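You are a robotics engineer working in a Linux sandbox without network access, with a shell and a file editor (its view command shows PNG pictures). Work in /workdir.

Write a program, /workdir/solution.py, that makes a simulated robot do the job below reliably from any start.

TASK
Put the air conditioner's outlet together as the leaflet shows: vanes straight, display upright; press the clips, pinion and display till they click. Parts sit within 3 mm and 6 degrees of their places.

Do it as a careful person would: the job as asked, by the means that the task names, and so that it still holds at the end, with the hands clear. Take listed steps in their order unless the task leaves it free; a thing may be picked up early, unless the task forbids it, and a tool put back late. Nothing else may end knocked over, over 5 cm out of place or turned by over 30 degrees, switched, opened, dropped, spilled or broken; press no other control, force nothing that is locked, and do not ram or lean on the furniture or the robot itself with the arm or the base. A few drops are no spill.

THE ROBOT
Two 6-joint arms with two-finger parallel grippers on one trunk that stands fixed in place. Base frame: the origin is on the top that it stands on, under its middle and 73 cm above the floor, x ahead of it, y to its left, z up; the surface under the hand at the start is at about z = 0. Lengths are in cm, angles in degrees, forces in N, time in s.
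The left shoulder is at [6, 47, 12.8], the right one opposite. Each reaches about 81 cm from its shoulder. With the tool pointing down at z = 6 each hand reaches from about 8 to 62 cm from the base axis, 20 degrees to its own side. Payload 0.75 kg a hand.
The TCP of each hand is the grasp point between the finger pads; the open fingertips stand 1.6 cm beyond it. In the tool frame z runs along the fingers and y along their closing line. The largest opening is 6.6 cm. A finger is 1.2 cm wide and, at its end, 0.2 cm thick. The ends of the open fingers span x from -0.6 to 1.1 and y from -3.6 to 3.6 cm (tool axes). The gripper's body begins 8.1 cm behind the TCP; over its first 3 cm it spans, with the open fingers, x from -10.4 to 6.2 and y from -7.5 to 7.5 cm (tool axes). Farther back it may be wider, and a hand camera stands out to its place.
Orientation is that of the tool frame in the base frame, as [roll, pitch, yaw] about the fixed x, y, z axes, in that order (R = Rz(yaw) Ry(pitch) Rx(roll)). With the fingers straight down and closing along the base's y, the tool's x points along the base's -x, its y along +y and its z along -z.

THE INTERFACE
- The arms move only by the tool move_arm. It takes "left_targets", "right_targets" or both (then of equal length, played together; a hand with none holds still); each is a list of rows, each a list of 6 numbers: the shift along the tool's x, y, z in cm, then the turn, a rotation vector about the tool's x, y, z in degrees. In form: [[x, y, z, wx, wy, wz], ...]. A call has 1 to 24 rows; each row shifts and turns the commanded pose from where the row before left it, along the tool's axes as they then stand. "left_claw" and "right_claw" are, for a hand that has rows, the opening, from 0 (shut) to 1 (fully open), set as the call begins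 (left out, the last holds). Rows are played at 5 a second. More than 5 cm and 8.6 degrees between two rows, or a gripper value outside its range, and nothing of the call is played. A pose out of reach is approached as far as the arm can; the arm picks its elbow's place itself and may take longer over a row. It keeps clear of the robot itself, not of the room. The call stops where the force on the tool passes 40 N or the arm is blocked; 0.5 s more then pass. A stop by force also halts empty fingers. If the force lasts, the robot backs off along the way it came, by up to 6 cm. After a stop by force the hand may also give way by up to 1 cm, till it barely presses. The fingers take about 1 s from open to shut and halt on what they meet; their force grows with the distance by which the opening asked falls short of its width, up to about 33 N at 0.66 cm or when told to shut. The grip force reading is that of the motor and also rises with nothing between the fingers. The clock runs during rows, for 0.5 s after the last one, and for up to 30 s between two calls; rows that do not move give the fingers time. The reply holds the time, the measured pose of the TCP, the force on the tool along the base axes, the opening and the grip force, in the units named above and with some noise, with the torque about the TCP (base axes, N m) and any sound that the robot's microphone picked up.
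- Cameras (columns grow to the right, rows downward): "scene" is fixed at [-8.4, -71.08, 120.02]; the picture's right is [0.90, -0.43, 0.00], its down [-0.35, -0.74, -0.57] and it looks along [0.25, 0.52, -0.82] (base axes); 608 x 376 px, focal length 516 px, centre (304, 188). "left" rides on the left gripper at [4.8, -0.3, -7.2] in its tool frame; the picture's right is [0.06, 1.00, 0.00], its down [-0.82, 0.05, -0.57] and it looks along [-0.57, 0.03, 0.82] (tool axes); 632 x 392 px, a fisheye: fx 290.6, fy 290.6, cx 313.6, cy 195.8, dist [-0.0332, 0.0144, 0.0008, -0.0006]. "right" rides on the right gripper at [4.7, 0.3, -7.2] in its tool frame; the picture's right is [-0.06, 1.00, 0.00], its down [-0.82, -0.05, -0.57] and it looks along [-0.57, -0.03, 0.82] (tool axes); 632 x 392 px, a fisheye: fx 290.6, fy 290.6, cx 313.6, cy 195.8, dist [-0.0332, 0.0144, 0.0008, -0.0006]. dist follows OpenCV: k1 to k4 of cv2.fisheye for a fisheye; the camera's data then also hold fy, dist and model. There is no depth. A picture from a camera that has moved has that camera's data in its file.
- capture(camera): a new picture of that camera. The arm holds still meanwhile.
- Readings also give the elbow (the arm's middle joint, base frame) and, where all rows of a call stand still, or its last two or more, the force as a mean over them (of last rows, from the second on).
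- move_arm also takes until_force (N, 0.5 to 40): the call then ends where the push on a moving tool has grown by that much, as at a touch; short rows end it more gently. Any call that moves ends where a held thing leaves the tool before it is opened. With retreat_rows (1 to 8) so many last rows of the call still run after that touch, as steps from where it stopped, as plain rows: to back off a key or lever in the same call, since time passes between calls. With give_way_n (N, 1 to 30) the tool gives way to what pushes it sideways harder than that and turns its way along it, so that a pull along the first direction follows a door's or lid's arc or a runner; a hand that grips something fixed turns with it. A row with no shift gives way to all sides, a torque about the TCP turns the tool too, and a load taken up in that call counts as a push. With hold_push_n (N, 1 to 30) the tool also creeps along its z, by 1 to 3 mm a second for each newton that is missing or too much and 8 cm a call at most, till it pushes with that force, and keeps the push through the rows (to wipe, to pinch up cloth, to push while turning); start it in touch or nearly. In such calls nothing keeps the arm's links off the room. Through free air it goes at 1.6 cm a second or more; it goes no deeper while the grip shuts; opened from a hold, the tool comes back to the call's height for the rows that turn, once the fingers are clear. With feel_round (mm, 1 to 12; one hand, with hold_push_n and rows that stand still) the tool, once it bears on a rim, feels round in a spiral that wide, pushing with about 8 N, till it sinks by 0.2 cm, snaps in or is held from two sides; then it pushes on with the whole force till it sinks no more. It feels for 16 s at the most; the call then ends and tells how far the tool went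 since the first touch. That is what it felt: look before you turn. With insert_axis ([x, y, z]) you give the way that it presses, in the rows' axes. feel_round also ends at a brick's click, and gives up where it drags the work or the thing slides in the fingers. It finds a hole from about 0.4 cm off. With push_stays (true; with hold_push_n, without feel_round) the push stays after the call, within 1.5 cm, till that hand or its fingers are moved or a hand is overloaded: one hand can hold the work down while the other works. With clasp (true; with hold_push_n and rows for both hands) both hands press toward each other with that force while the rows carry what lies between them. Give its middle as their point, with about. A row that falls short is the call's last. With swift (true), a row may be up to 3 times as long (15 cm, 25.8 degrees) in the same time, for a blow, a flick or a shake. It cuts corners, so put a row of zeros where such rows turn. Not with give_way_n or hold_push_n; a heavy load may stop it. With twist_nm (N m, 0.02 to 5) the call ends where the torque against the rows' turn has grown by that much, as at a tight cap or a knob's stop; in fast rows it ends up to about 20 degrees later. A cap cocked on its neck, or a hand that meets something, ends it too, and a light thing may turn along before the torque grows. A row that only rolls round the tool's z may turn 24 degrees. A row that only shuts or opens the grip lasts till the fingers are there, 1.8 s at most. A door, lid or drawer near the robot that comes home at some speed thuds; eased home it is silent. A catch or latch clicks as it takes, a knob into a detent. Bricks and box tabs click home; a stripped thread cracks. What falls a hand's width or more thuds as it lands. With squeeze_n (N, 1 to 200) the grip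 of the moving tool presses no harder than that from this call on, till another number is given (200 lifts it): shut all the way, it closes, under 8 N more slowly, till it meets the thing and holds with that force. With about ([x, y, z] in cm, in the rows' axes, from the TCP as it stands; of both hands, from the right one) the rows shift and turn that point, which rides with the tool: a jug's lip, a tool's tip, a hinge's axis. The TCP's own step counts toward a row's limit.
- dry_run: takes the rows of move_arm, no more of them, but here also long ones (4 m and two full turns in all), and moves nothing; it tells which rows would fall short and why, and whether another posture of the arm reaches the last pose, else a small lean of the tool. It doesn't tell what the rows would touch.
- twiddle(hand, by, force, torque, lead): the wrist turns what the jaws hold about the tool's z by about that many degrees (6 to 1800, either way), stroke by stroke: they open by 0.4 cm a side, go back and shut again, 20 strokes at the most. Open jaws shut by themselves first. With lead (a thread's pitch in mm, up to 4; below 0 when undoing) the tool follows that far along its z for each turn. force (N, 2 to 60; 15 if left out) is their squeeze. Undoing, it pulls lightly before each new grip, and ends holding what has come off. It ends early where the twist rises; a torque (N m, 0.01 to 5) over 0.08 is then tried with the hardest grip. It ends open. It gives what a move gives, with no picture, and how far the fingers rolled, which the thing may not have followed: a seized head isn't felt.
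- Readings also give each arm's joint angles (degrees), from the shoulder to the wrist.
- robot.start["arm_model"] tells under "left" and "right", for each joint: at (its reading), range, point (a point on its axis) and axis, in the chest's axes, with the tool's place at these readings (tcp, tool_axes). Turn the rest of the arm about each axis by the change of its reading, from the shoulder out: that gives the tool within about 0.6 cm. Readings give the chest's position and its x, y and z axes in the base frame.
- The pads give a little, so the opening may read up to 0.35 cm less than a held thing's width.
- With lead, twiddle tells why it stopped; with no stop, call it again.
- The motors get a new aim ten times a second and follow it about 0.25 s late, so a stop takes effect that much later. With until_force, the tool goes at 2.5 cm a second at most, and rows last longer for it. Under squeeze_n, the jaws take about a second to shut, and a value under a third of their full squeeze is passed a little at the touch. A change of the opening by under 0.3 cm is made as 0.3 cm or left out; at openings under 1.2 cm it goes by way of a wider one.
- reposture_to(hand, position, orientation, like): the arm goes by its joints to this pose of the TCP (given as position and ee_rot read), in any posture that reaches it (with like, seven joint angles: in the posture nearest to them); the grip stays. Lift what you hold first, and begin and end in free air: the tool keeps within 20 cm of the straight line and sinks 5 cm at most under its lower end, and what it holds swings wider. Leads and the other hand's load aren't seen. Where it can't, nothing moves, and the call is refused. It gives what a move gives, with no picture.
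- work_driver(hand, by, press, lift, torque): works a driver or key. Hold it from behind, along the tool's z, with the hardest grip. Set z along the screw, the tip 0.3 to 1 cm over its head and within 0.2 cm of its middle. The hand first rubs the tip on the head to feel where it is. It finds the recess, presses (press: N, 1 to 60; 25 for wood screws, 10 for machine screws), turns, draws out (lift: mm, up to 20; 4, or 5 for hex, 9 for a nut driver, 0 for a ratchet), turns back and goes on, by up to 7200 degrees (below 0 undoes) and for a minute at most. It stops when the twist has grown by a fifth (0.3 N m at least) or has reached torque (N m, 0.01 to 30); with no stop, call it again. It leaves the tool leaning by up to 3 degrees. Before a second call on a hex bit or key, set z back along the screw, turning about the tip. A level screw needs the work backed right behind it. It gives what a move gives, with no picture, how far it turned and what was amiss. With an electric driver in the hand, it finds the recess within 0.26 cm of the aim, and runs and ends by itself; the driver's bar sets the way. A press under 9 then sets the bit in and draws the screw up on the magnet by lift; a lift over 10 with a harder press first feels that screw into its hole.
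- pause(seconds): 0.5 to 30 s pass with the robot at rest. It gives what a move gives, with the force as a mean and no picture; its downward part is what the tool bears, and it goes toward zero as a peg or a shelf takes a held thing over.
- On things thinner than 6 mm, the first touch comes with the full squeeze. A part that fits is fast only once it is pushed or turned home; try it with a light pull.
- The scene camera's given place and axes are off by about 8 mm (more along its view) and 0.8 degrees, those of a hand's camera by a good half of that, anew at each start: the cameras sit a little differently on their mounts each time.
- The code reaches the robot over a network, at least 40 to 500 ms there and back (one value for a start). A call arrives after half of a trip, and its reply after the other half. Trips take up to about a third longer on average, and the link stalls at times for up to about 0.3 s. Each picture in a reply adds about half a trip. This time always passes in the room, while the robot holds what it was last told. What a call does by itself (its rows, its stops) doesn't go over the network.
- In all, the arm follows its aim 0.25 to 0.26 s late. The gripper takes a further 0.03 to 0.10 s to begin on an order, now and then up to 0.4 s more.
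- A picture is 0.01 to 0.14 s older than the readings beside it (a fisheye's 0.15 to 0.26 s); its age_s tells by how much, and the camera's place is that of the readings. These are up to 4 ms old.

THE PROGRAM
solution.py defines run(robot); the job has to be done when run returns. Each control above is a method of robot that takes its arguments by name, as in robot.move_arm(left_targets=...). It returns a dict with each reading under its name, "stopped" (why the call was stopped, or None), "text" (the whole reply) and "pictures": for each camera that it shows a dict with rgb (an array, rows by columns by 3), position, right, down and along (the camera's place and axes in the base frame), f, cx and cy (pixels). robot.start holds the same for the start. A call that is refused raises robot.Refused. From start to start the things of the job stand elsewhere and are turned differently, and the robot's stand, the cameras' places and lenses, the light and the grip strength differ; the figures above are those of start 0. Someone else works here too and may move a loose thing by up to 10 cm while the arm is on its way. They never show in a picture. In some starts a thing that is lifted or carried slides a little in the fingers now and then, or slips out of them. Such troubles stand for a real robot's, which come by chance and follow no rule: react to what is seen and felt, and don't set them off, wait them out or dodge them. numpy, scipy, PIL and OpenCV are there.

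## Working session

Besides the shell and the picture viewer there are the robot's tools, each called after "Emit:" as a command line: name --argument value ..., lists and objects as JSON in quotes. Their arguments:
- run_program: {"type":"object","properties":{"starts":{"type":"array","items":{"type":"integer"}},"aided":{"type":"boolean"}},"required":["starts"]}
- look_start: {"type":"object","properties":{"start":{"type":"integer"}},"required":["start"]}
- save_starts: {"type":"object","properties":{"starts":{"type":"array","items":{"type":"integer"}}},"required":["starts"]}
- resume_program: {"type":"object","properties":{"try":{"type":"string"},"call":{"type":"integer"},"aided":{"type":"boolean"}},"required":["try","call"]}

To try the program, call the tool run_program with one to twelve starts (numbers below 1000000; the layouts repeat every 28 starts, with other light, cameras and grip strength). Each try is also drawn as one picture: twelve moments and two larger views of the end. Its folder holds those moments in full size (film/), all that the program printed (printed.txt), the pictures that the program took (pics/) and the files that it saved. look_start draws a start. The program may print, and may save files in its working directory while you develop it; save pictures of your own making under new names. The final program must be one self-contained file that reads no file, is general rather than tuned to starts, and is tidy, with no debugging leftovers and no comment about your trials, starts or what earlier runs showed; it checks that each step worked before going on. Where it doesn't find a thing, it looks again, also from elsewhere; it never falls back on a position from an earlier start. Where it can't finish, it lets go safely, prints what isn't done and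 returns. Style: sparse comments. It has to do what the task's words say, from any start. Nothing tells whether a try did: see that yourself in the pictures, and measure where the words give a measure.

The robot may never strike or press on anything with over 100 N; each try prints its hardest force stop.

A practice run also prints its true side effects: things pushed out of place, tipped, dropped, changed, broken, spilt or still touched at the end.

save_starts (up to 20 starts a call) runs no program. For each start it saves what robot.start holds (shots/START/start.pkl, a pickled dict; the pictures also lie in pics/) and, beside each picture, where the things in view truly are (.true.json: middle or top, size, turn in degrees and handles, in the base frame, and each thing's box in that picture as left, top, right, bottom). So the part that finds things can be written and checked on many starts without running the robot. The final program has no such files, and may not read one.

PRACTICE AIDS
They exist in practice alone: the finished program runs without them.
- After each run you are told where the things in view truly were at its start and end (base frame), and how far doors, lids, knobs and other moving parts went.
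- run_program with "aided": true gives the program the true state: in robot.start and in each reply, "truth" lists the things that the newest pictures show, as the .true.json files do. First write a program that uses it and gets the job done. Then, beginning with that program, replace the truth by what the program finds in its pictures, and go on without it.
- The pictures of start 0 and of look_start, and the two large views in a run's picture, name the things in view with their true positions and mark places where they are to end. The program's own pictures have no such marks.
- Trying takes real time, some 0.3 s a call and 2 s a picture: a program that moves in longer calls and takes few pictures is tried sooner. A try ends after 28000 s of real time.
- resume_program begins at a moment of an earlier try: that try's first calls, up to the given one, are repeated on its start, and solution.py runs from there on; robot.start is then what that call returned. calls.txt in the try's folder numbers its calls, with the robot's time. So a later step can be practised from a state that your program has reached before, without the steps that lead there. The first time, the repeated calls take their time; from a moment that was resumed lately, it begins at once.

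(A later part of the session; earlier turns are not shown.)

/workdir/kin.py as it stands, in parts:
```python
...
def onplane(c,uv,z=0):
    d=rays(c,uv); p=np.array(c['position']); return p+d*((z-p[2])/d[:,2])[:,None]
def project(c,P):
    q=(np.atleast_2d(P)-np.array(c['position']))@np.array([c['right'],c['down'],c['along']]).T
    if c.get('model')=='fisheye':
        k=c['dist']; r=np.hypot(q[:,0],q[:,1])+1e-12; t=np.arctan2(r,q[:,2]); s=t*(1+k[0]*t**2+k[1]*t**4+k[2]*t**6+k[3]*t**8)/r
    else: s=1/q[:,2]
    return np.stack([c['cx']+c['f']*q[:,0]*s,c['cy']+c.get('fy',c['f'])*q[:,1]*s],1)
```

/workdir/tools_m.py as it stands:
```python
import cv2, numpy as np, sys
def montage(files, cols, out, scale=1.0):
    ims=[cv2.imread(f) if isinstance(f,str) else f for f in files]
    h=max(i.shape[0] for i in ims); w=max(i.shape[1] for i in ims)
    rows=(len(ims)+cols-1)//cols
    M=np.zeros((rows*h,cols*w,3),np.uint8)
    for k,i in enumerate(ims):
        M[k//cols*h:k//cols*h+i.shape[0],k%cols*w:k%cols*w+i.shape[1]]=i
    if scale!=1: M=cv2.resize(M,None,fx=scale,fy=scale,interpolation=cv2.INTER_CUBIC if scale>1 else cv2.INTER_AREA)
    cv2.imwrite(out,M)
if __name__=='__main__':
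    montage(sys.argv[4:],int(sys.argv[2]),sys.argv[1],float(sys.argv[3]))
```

View /workdir/tmp/m.png

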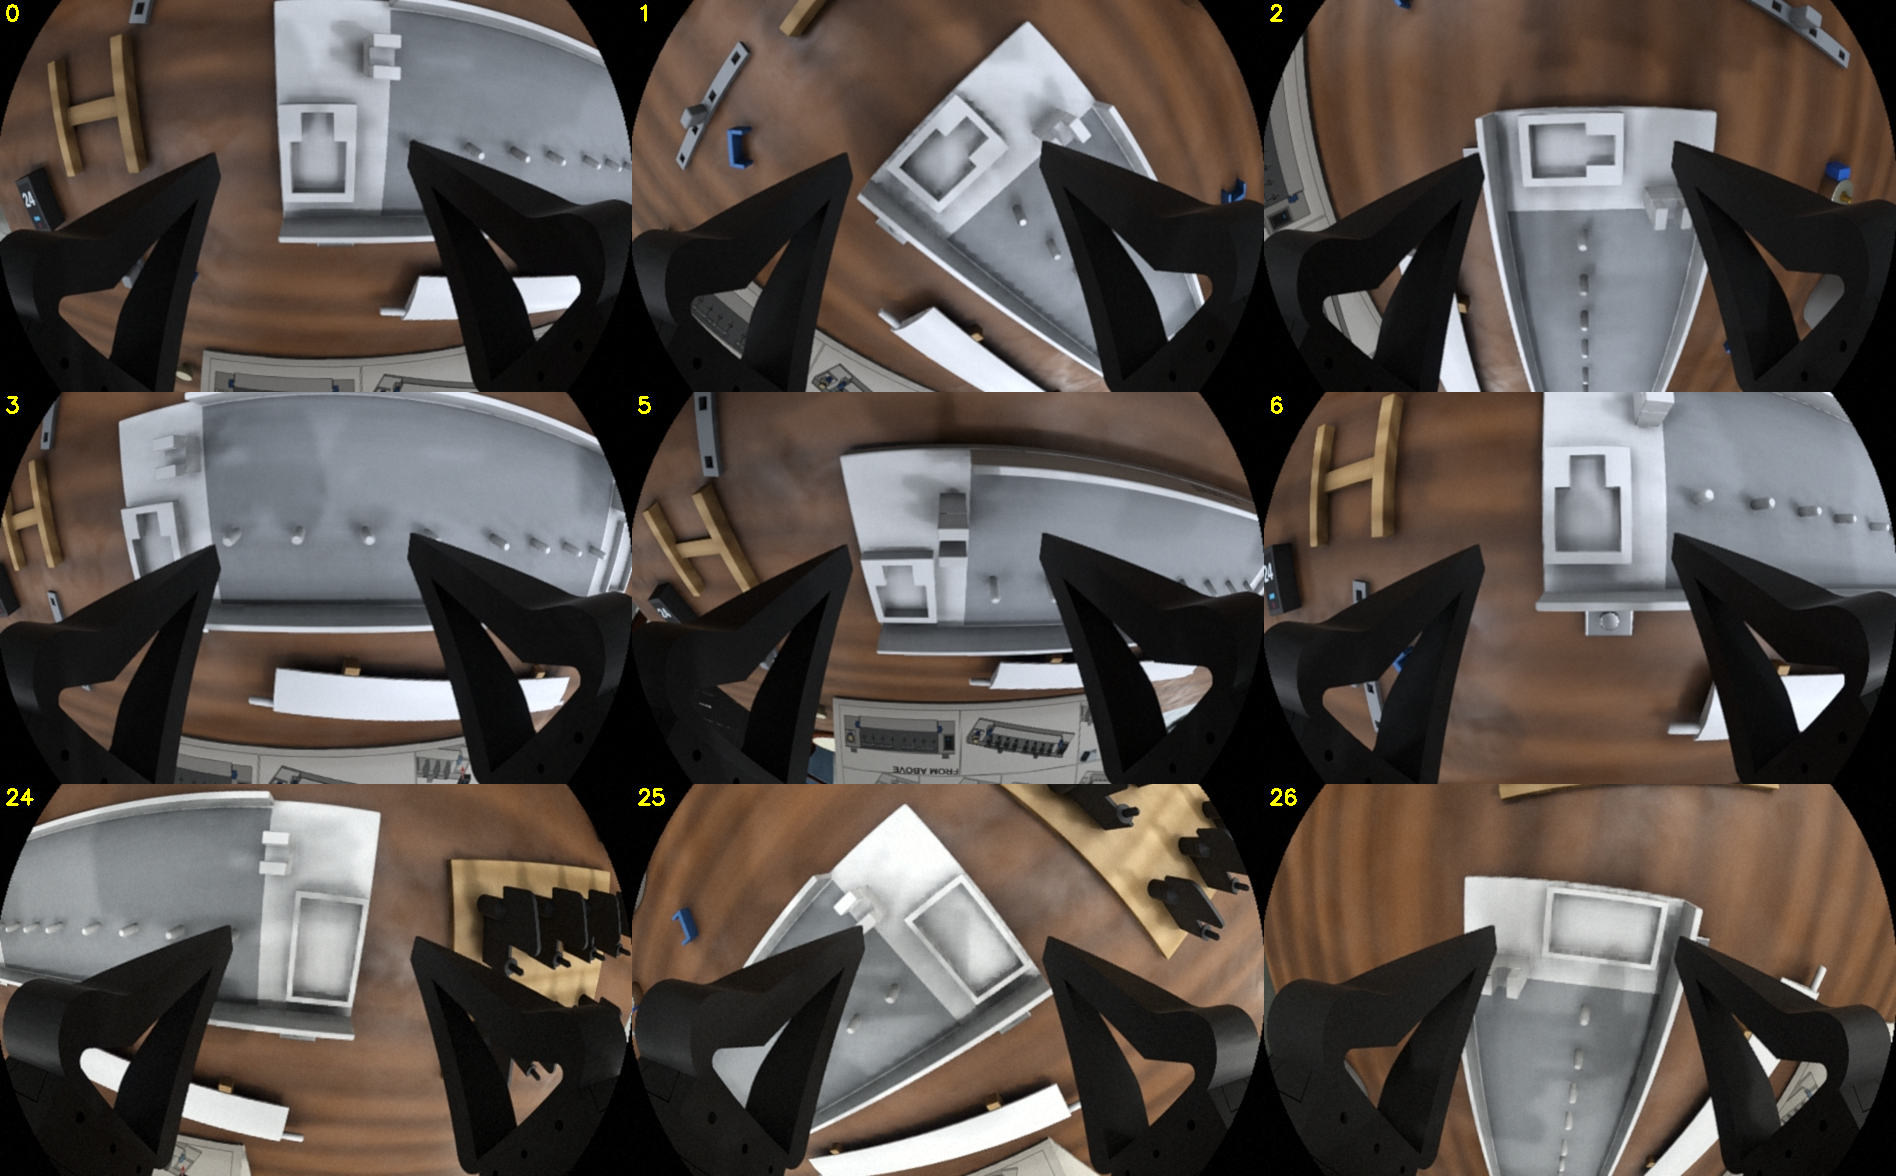

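View /workdir/tmp/m2.png

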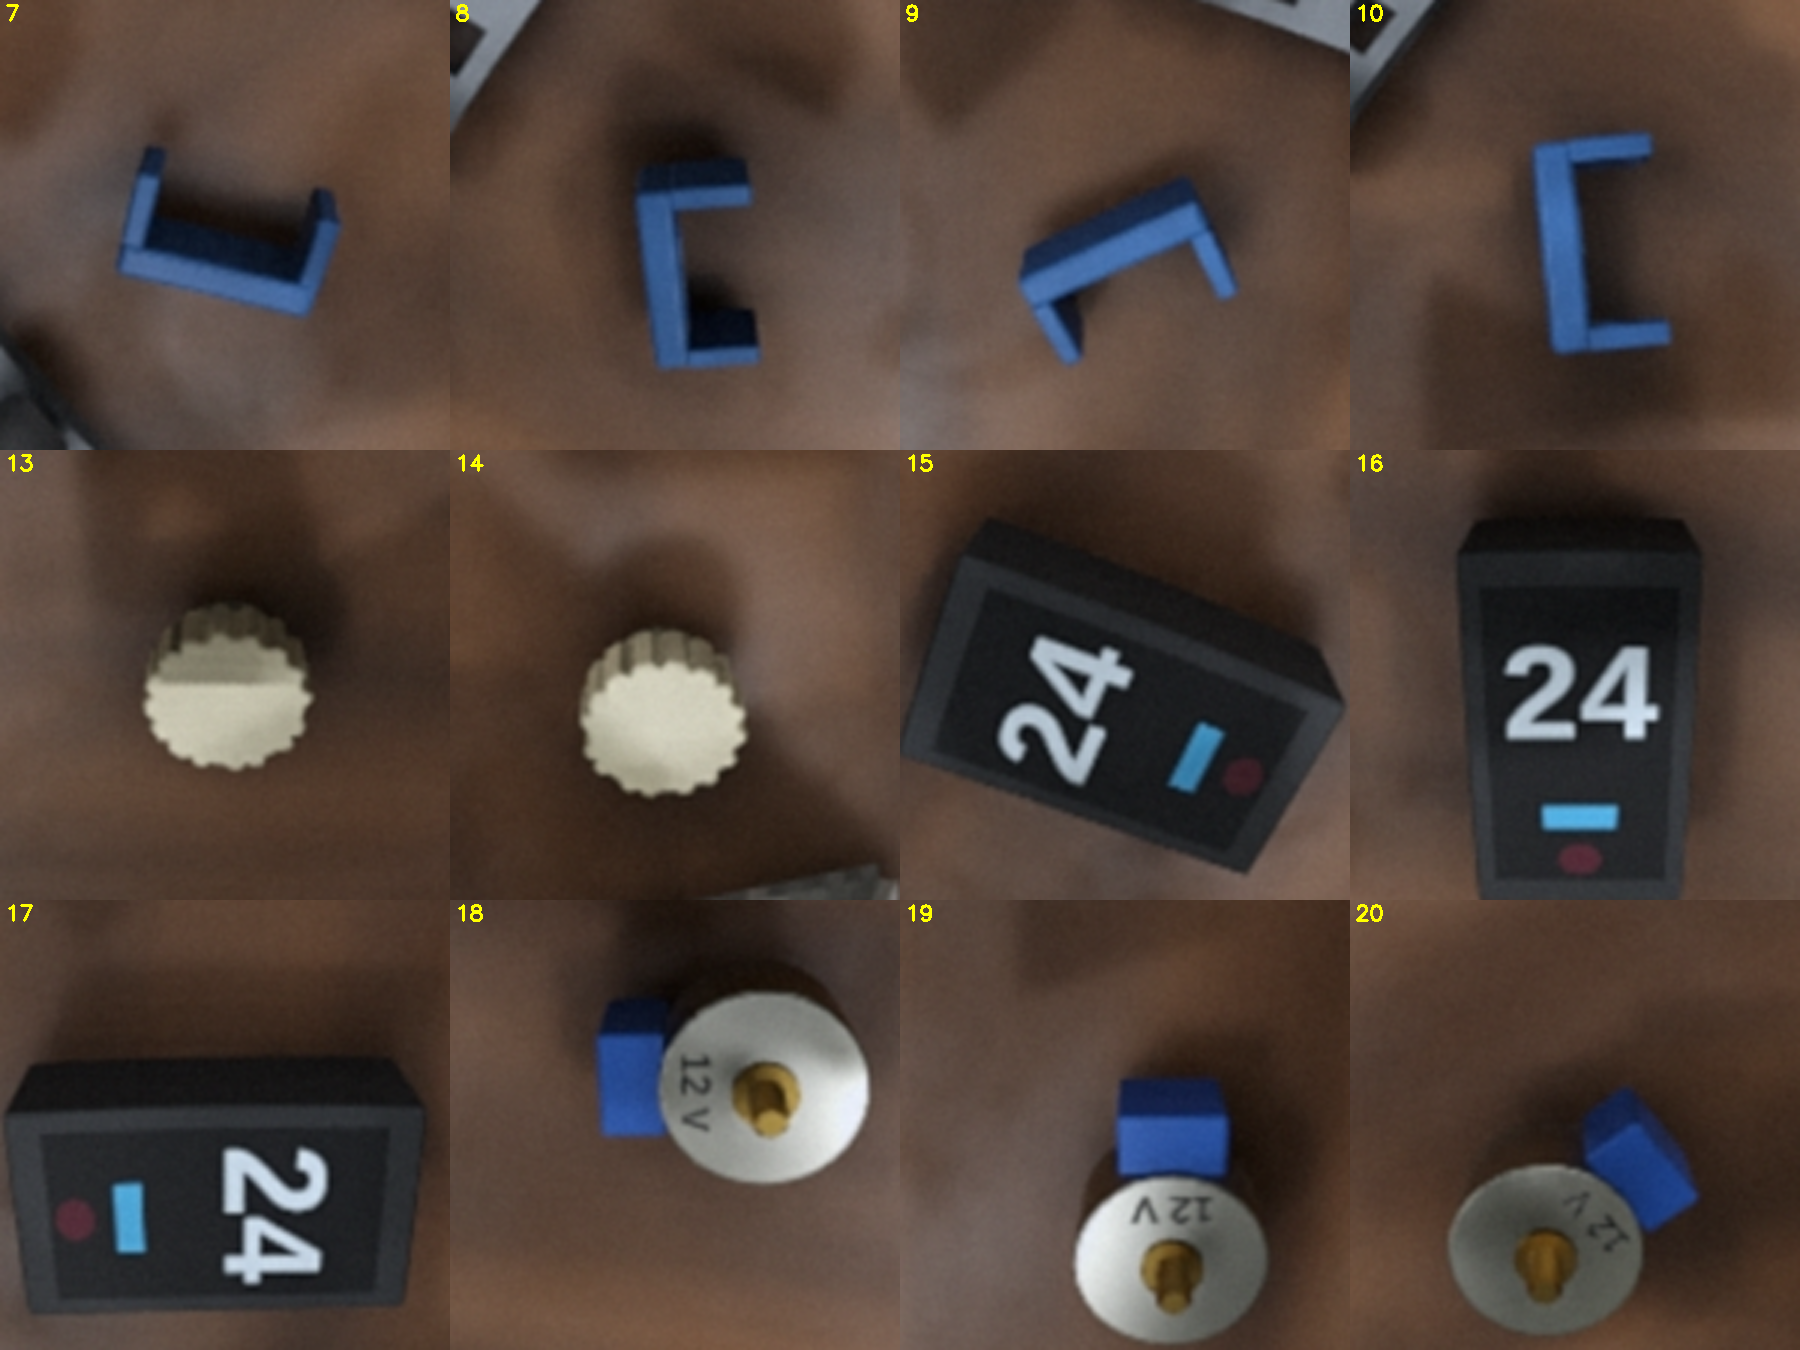

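```bash
cd /workdir; python3 - <<'E'
import cv2,pickle,numpy as np
from tools_m import montage
L=pickle.load(open('tmp/log6.pkl','rb'))
def im(k,box=None,s=1,g=1):
    i=L[k]['pic']['rgb'][:,:,::-1].copy()
    i=(255*(i/255.)**g).astype(np.uint8)
    if box: i=i[box[1]:box[3],box[0]:box[2]]
    i=cv2.resize(i,None,fx=s,fy=s,interpolation=cv2.INTER_CUBIC)
    cv2.putText(i,str(k),(5,20),0,.7,(0,255,255),2); return i
montage([im(k,(190,0,440,250),2.4,.55) for k in range(31,37)],3,'tmp/m.png',1.0)
montage([im(k,(160,0,470,280),1.9,.8) for k in (11,12,21,22,23,30)],3,'tmp/m2.png',1.0)
E
```

```text
(no output)
```

View /workdir/tmp/m.png

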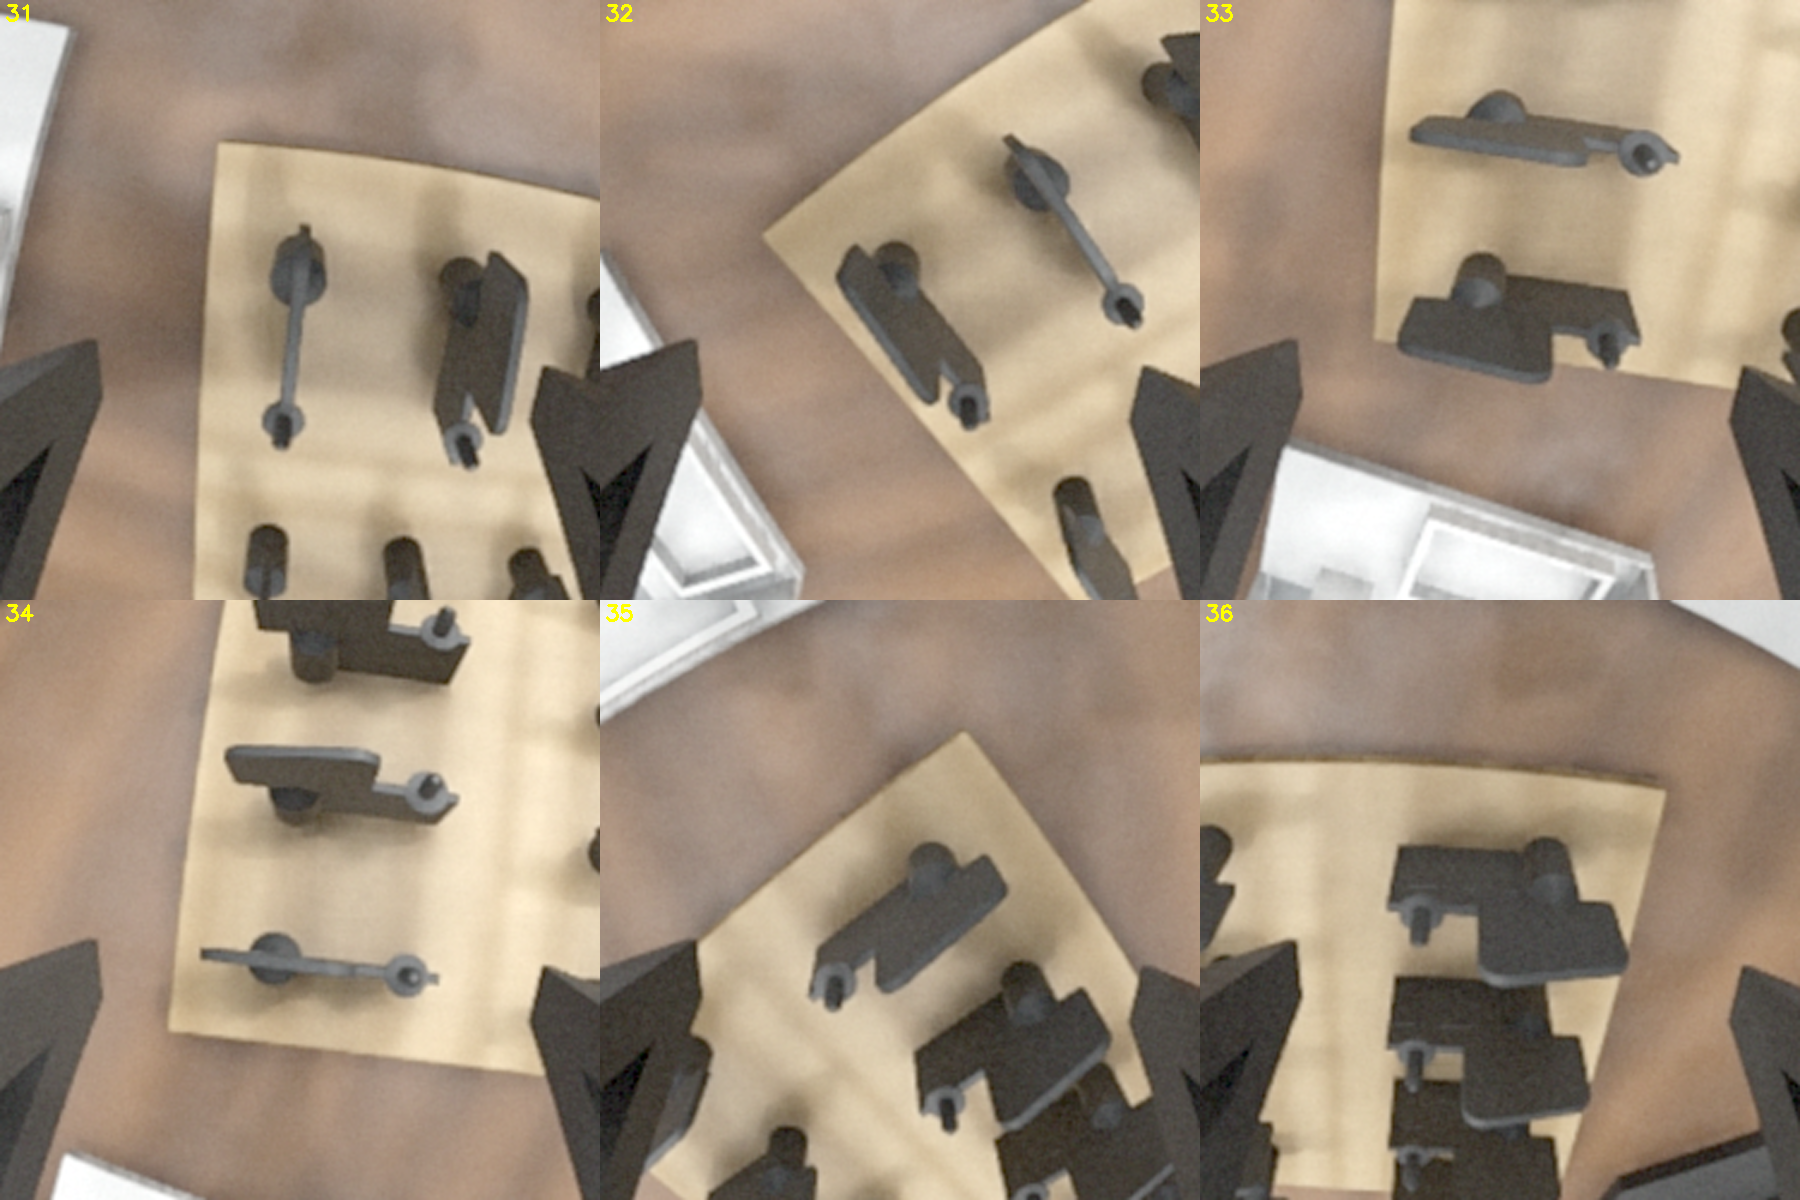

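View /workdir/tmp/m2.png

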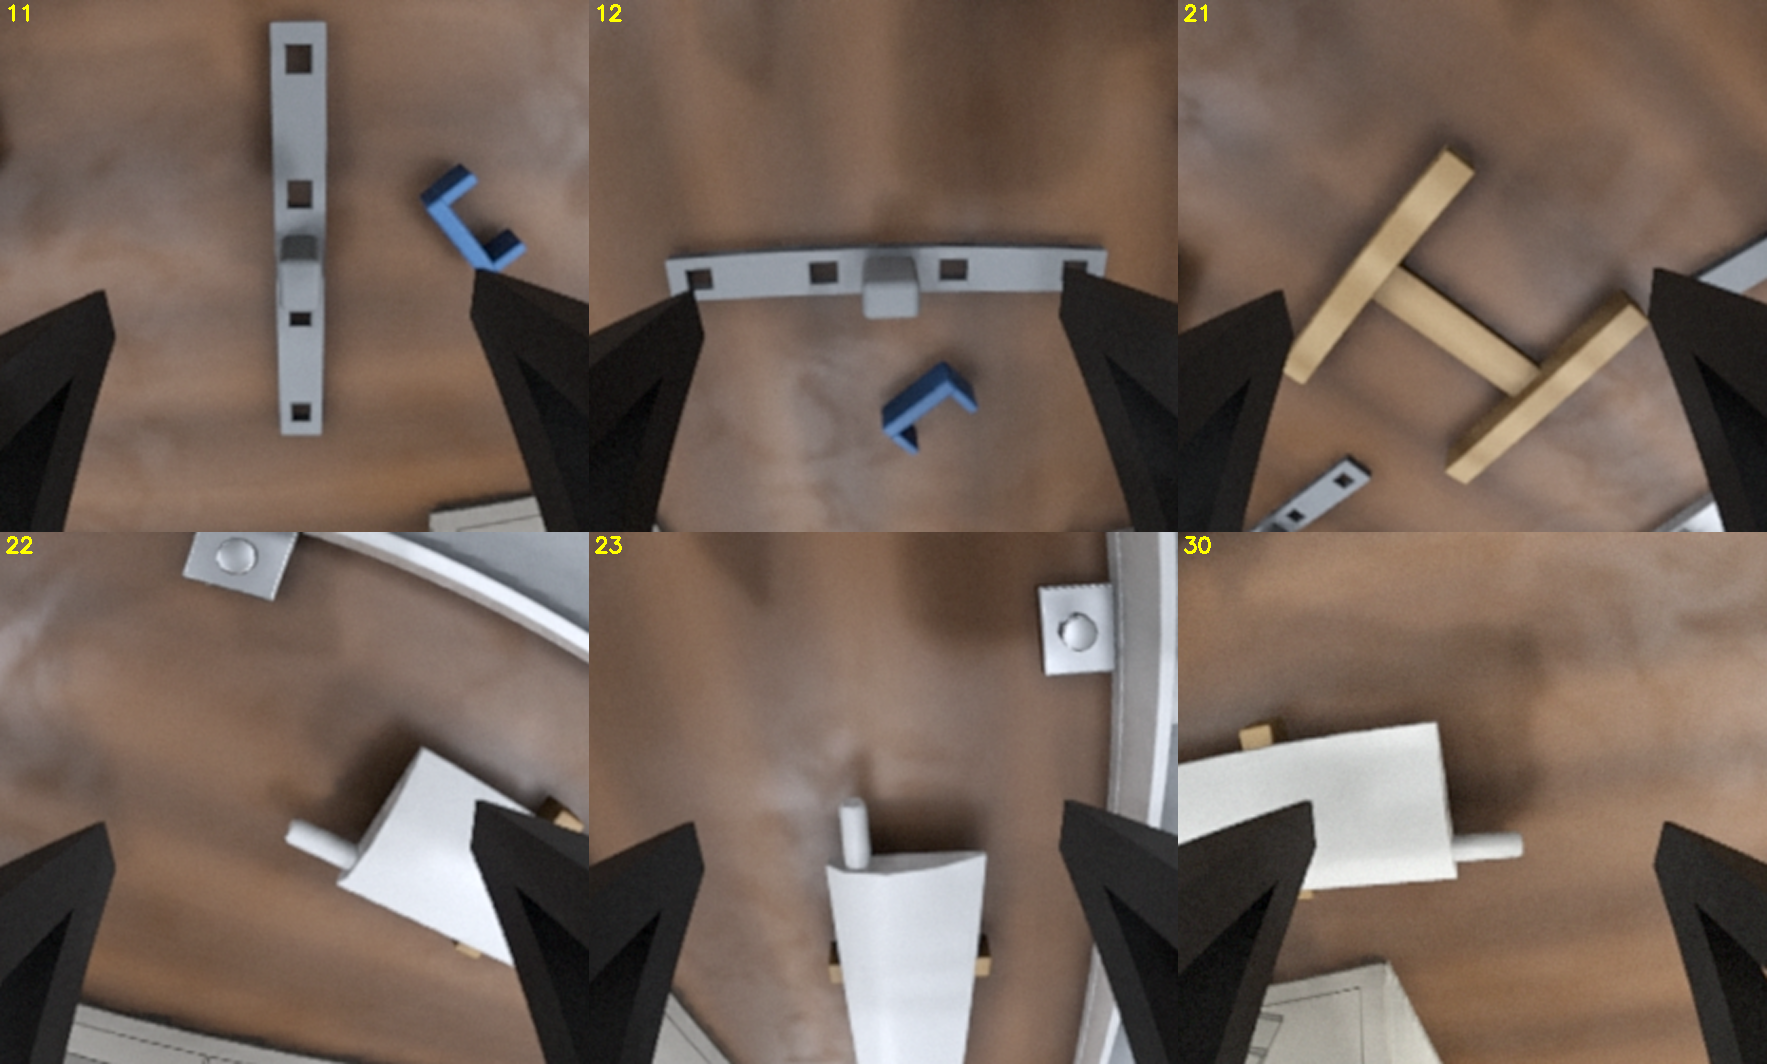

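```bash
cd /workdir; cat > tmp/tri.py <<'E'
import sys; sys.path.insert(0,'/workdir')
import pickle,numpy as np
from kin import *
from scipy.optimize import least_squares
L=pickle.load(open('/workdir/tmp/log6.pkl','rb'))
def ba(obs,L=L,sp=.3,sr=2.):
    ks=sorted({k for o in obs.values() for k in o}); names=list(obs)
    def cam(k,x):
        c=dict(L[k]['pic']); R=Rot.from_rotvec(x[3:],degrees=True).as_matrix()
        c['position']=c['position']+x[:3]
        for a in('right','down','along'): c[a]=R@c[a]
        return c
    P0=[onplane(L[list(o)[0]]['pic'],list(o.values())[0],1.5)[0] for o in obs.values()]
    def res(x):
        r=[]; cs={k:cam(k,x[6*i:6*i+6]) for i,k in enumerate(ks)}
        for j,n in enumerate(names):
            for k,uv in obs[n].items(): r+=list(project(cs[k],x[6*len(ks)+3*j:][:3])[0]-uv)
        return np.r_[r,(x[:6*len(ks)].reshape(-1,6)/[sp,sp,sp,sr,sr,sr]).ravel()]
    s=least_squares(res,np.r_[np.zeros(6*len(ks)),np.ravel(P0)],loss='soft_l1')
    print('rms',np.sqrt(np.mean(s.fun**2))); print(dict(zip(ks,s.x[:6*len(ks)].reshape(-1,6).round(1).tolist())))
    return dict(zip(names,s.x[6*len(ks):].reshape(-1,3)))
if __name__=='__main__':
  obs=dict(A={0:(279,104),6:(287,55),2:(359,114),1:(324,94),5:(230,167)},B={0:(356,105),6:(367,55),2:(357,184),1:(375,144),5:(301,167)},
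  C={0:(354,201),6:(367,171),2:(259,185),1:(309,211),5:(304,230)},D={0:(283,201),6:(283,171),2:(255,116),1:(256,169),5:(243,230)},
  E={1:(396,22),2:(453,111),3:(119,29),5:(209,64)},F={0:(279,242),6:(272,218),2:(212,120),1:(226,197),5:(246,262)},
  p8={1:(389,222),2:(319,247),3:(228,150),5:(364,206),6:(445,103)},p7={1:(425,255),2:(320,293),3:(297,147),6:(507,111),0:(480,154)},
  p6={2:(321,329),3:(369,147),6:(553,119),0:(526,158)},p4={3:(505,153),0:(595,163)},
  G={1:(465,101),3:(185,2),5:(340,74)},cn={0:(386,40),3:(168,50),5:(322,127)},cf={0:(385,73),3:(168,80),5:(321,156)},
  notchR={0:(301,112),6:(305,63),1:(330,115)},notchL={0:(335,112),6:(341,63),1:(353,137)},inFL={0:(345,193),6:(356,161),2:(266,177)},inFR={0:(292,193),6:(293,161),2:(265,123)})
  P=ba(obs)
  ex=P['C']-P['B']+P['D']-P['A']; ex/=np.linalg.norm(ex); ey=P['p6']-P['p8']; ey-=ex*(ex@ey); ey/=np.linalg.norm(ey); R=np.array([ex,ey,np.cross(ex,ey)])
  print(R.round(3),P['E'])
  for n in P: print(n,(R@(P[n]-P['E'])).round(2))
  obs=dict(a={24:(297,108),25:(273,135),26:(281,171)},b={24:(370,113),25:(329,88),26:(279,101)},c={24:(355,223),25:(404,182),26:(403,111)},d={24:(287,217),25:(343,218),26:(390,185)},
  E={24:(381,29),25:(273,19),26:(201,93)},F={24:(354,255),26:(438,128)},p1={25:(259,215),26:(321,237)},p2={25:(218,245),26:(313,281),24:(171,151)},G={24:(272,7),25:(184,95)},cn={24:(276,53),25:(216,123)},cf={24:(273,84),25:(236,146)})
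  P=ba(obs)
  ex=P['c']-P['b']+P['d']-P['a']; ex/=np.linalg.norm(ex); ey=P['b']-P['a']+P['c']-P['d']; ey-=ex*(ex@ey); ey/=np.linalg.norm(ey); R=np.array([ex,ey,np.cross(ex,ey)])
  print(R.round(3),P['E'])
  for n in P: print(n,(R@(P[n]-P['E'])).round(2))
E
python3 tmp/tri.py
```

```text
rms 0.9037809455174566
{0: [-0.2, -0.5, -0.3, 2.1, -0.2, 0.7], 1: [-0.0, 0.2, 0.3, -0.7, 0.8, -0.7], 2: [-0.0, 0.1, 0.1, -0.8, -0.3, -0.4], 3: [0.1, 0.5, -0.1, -0.8, -1.0, -0.2], 5: [0.2, -0.1, 0.1, 2.3, -0.3, 0.8], 6: [-0.1, -0.2, -0.1, 1.1, 1.0, 0.8]}
[[ 0.999 -0.041 -0.007]
 [ 0.041  0.998  0.054]
 [ 0.005 -0.054  0.999]] [ 20.17120584 -16.1234563    0.50737148]
A [5.67 0.25 0.76]
B [5.71 4.07 0.81]
C [11.15  4.11  0.75]
D [11.14  0.21  0.82]
E [0. 0. 0.]
F [13.    0.    2.23]
p8 [7.92 7.6  1.6 ]
p7 [ 7.87 11.15  1.54]
p6 [ 7.83 14.61  1.6 ]
p4 [ 7.55 21.92  2.06]
G [0.21 5.78 1.42]
cn [2.45 5.12 2.11]
cf [3.97 5.08 2.22]
notchR [6.15 1.25 0.83]
notchL [6.15 2.91 0.84]
inFL [10.71  3.61  0.69]
inFR [10.72  0.66  0.55]
rms 0.7122334937192045
{24: [0.5, -0.2, 0.0, 4.3, -0.8, 1.1], 25: [-0.1, 0.1, 0.1, -0.6, -1.0, -0.4], 26: [-0.2, 0.0, -0.1, -1.3, 1.9, -2.4]}
[[ 0.986 -0.028  0.165]
 [ 0.028  1.     0.006]
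 [-0.165 -0.002  0.986]] [23.01904338 22.67331693  4.95024967]
a [ 3.44 -2.83  0.35]
b [ 3.38 -0.21  0.38]
c [ 7.63 -0.18  0.35]
d [ 7.48 -2.86  0.38]
E [0. 0. 0.]
F [ 8.55 -0.34  1.36]
p1 [ 5.21 -4.93  1.19]
p2 [ 5.06 -6.92  1.57]
G [ 0.16 -3.99  1.35]
cn [ 1.81 -3.67  1.53]
cf [ 2.84 -3.67  1.52]
```

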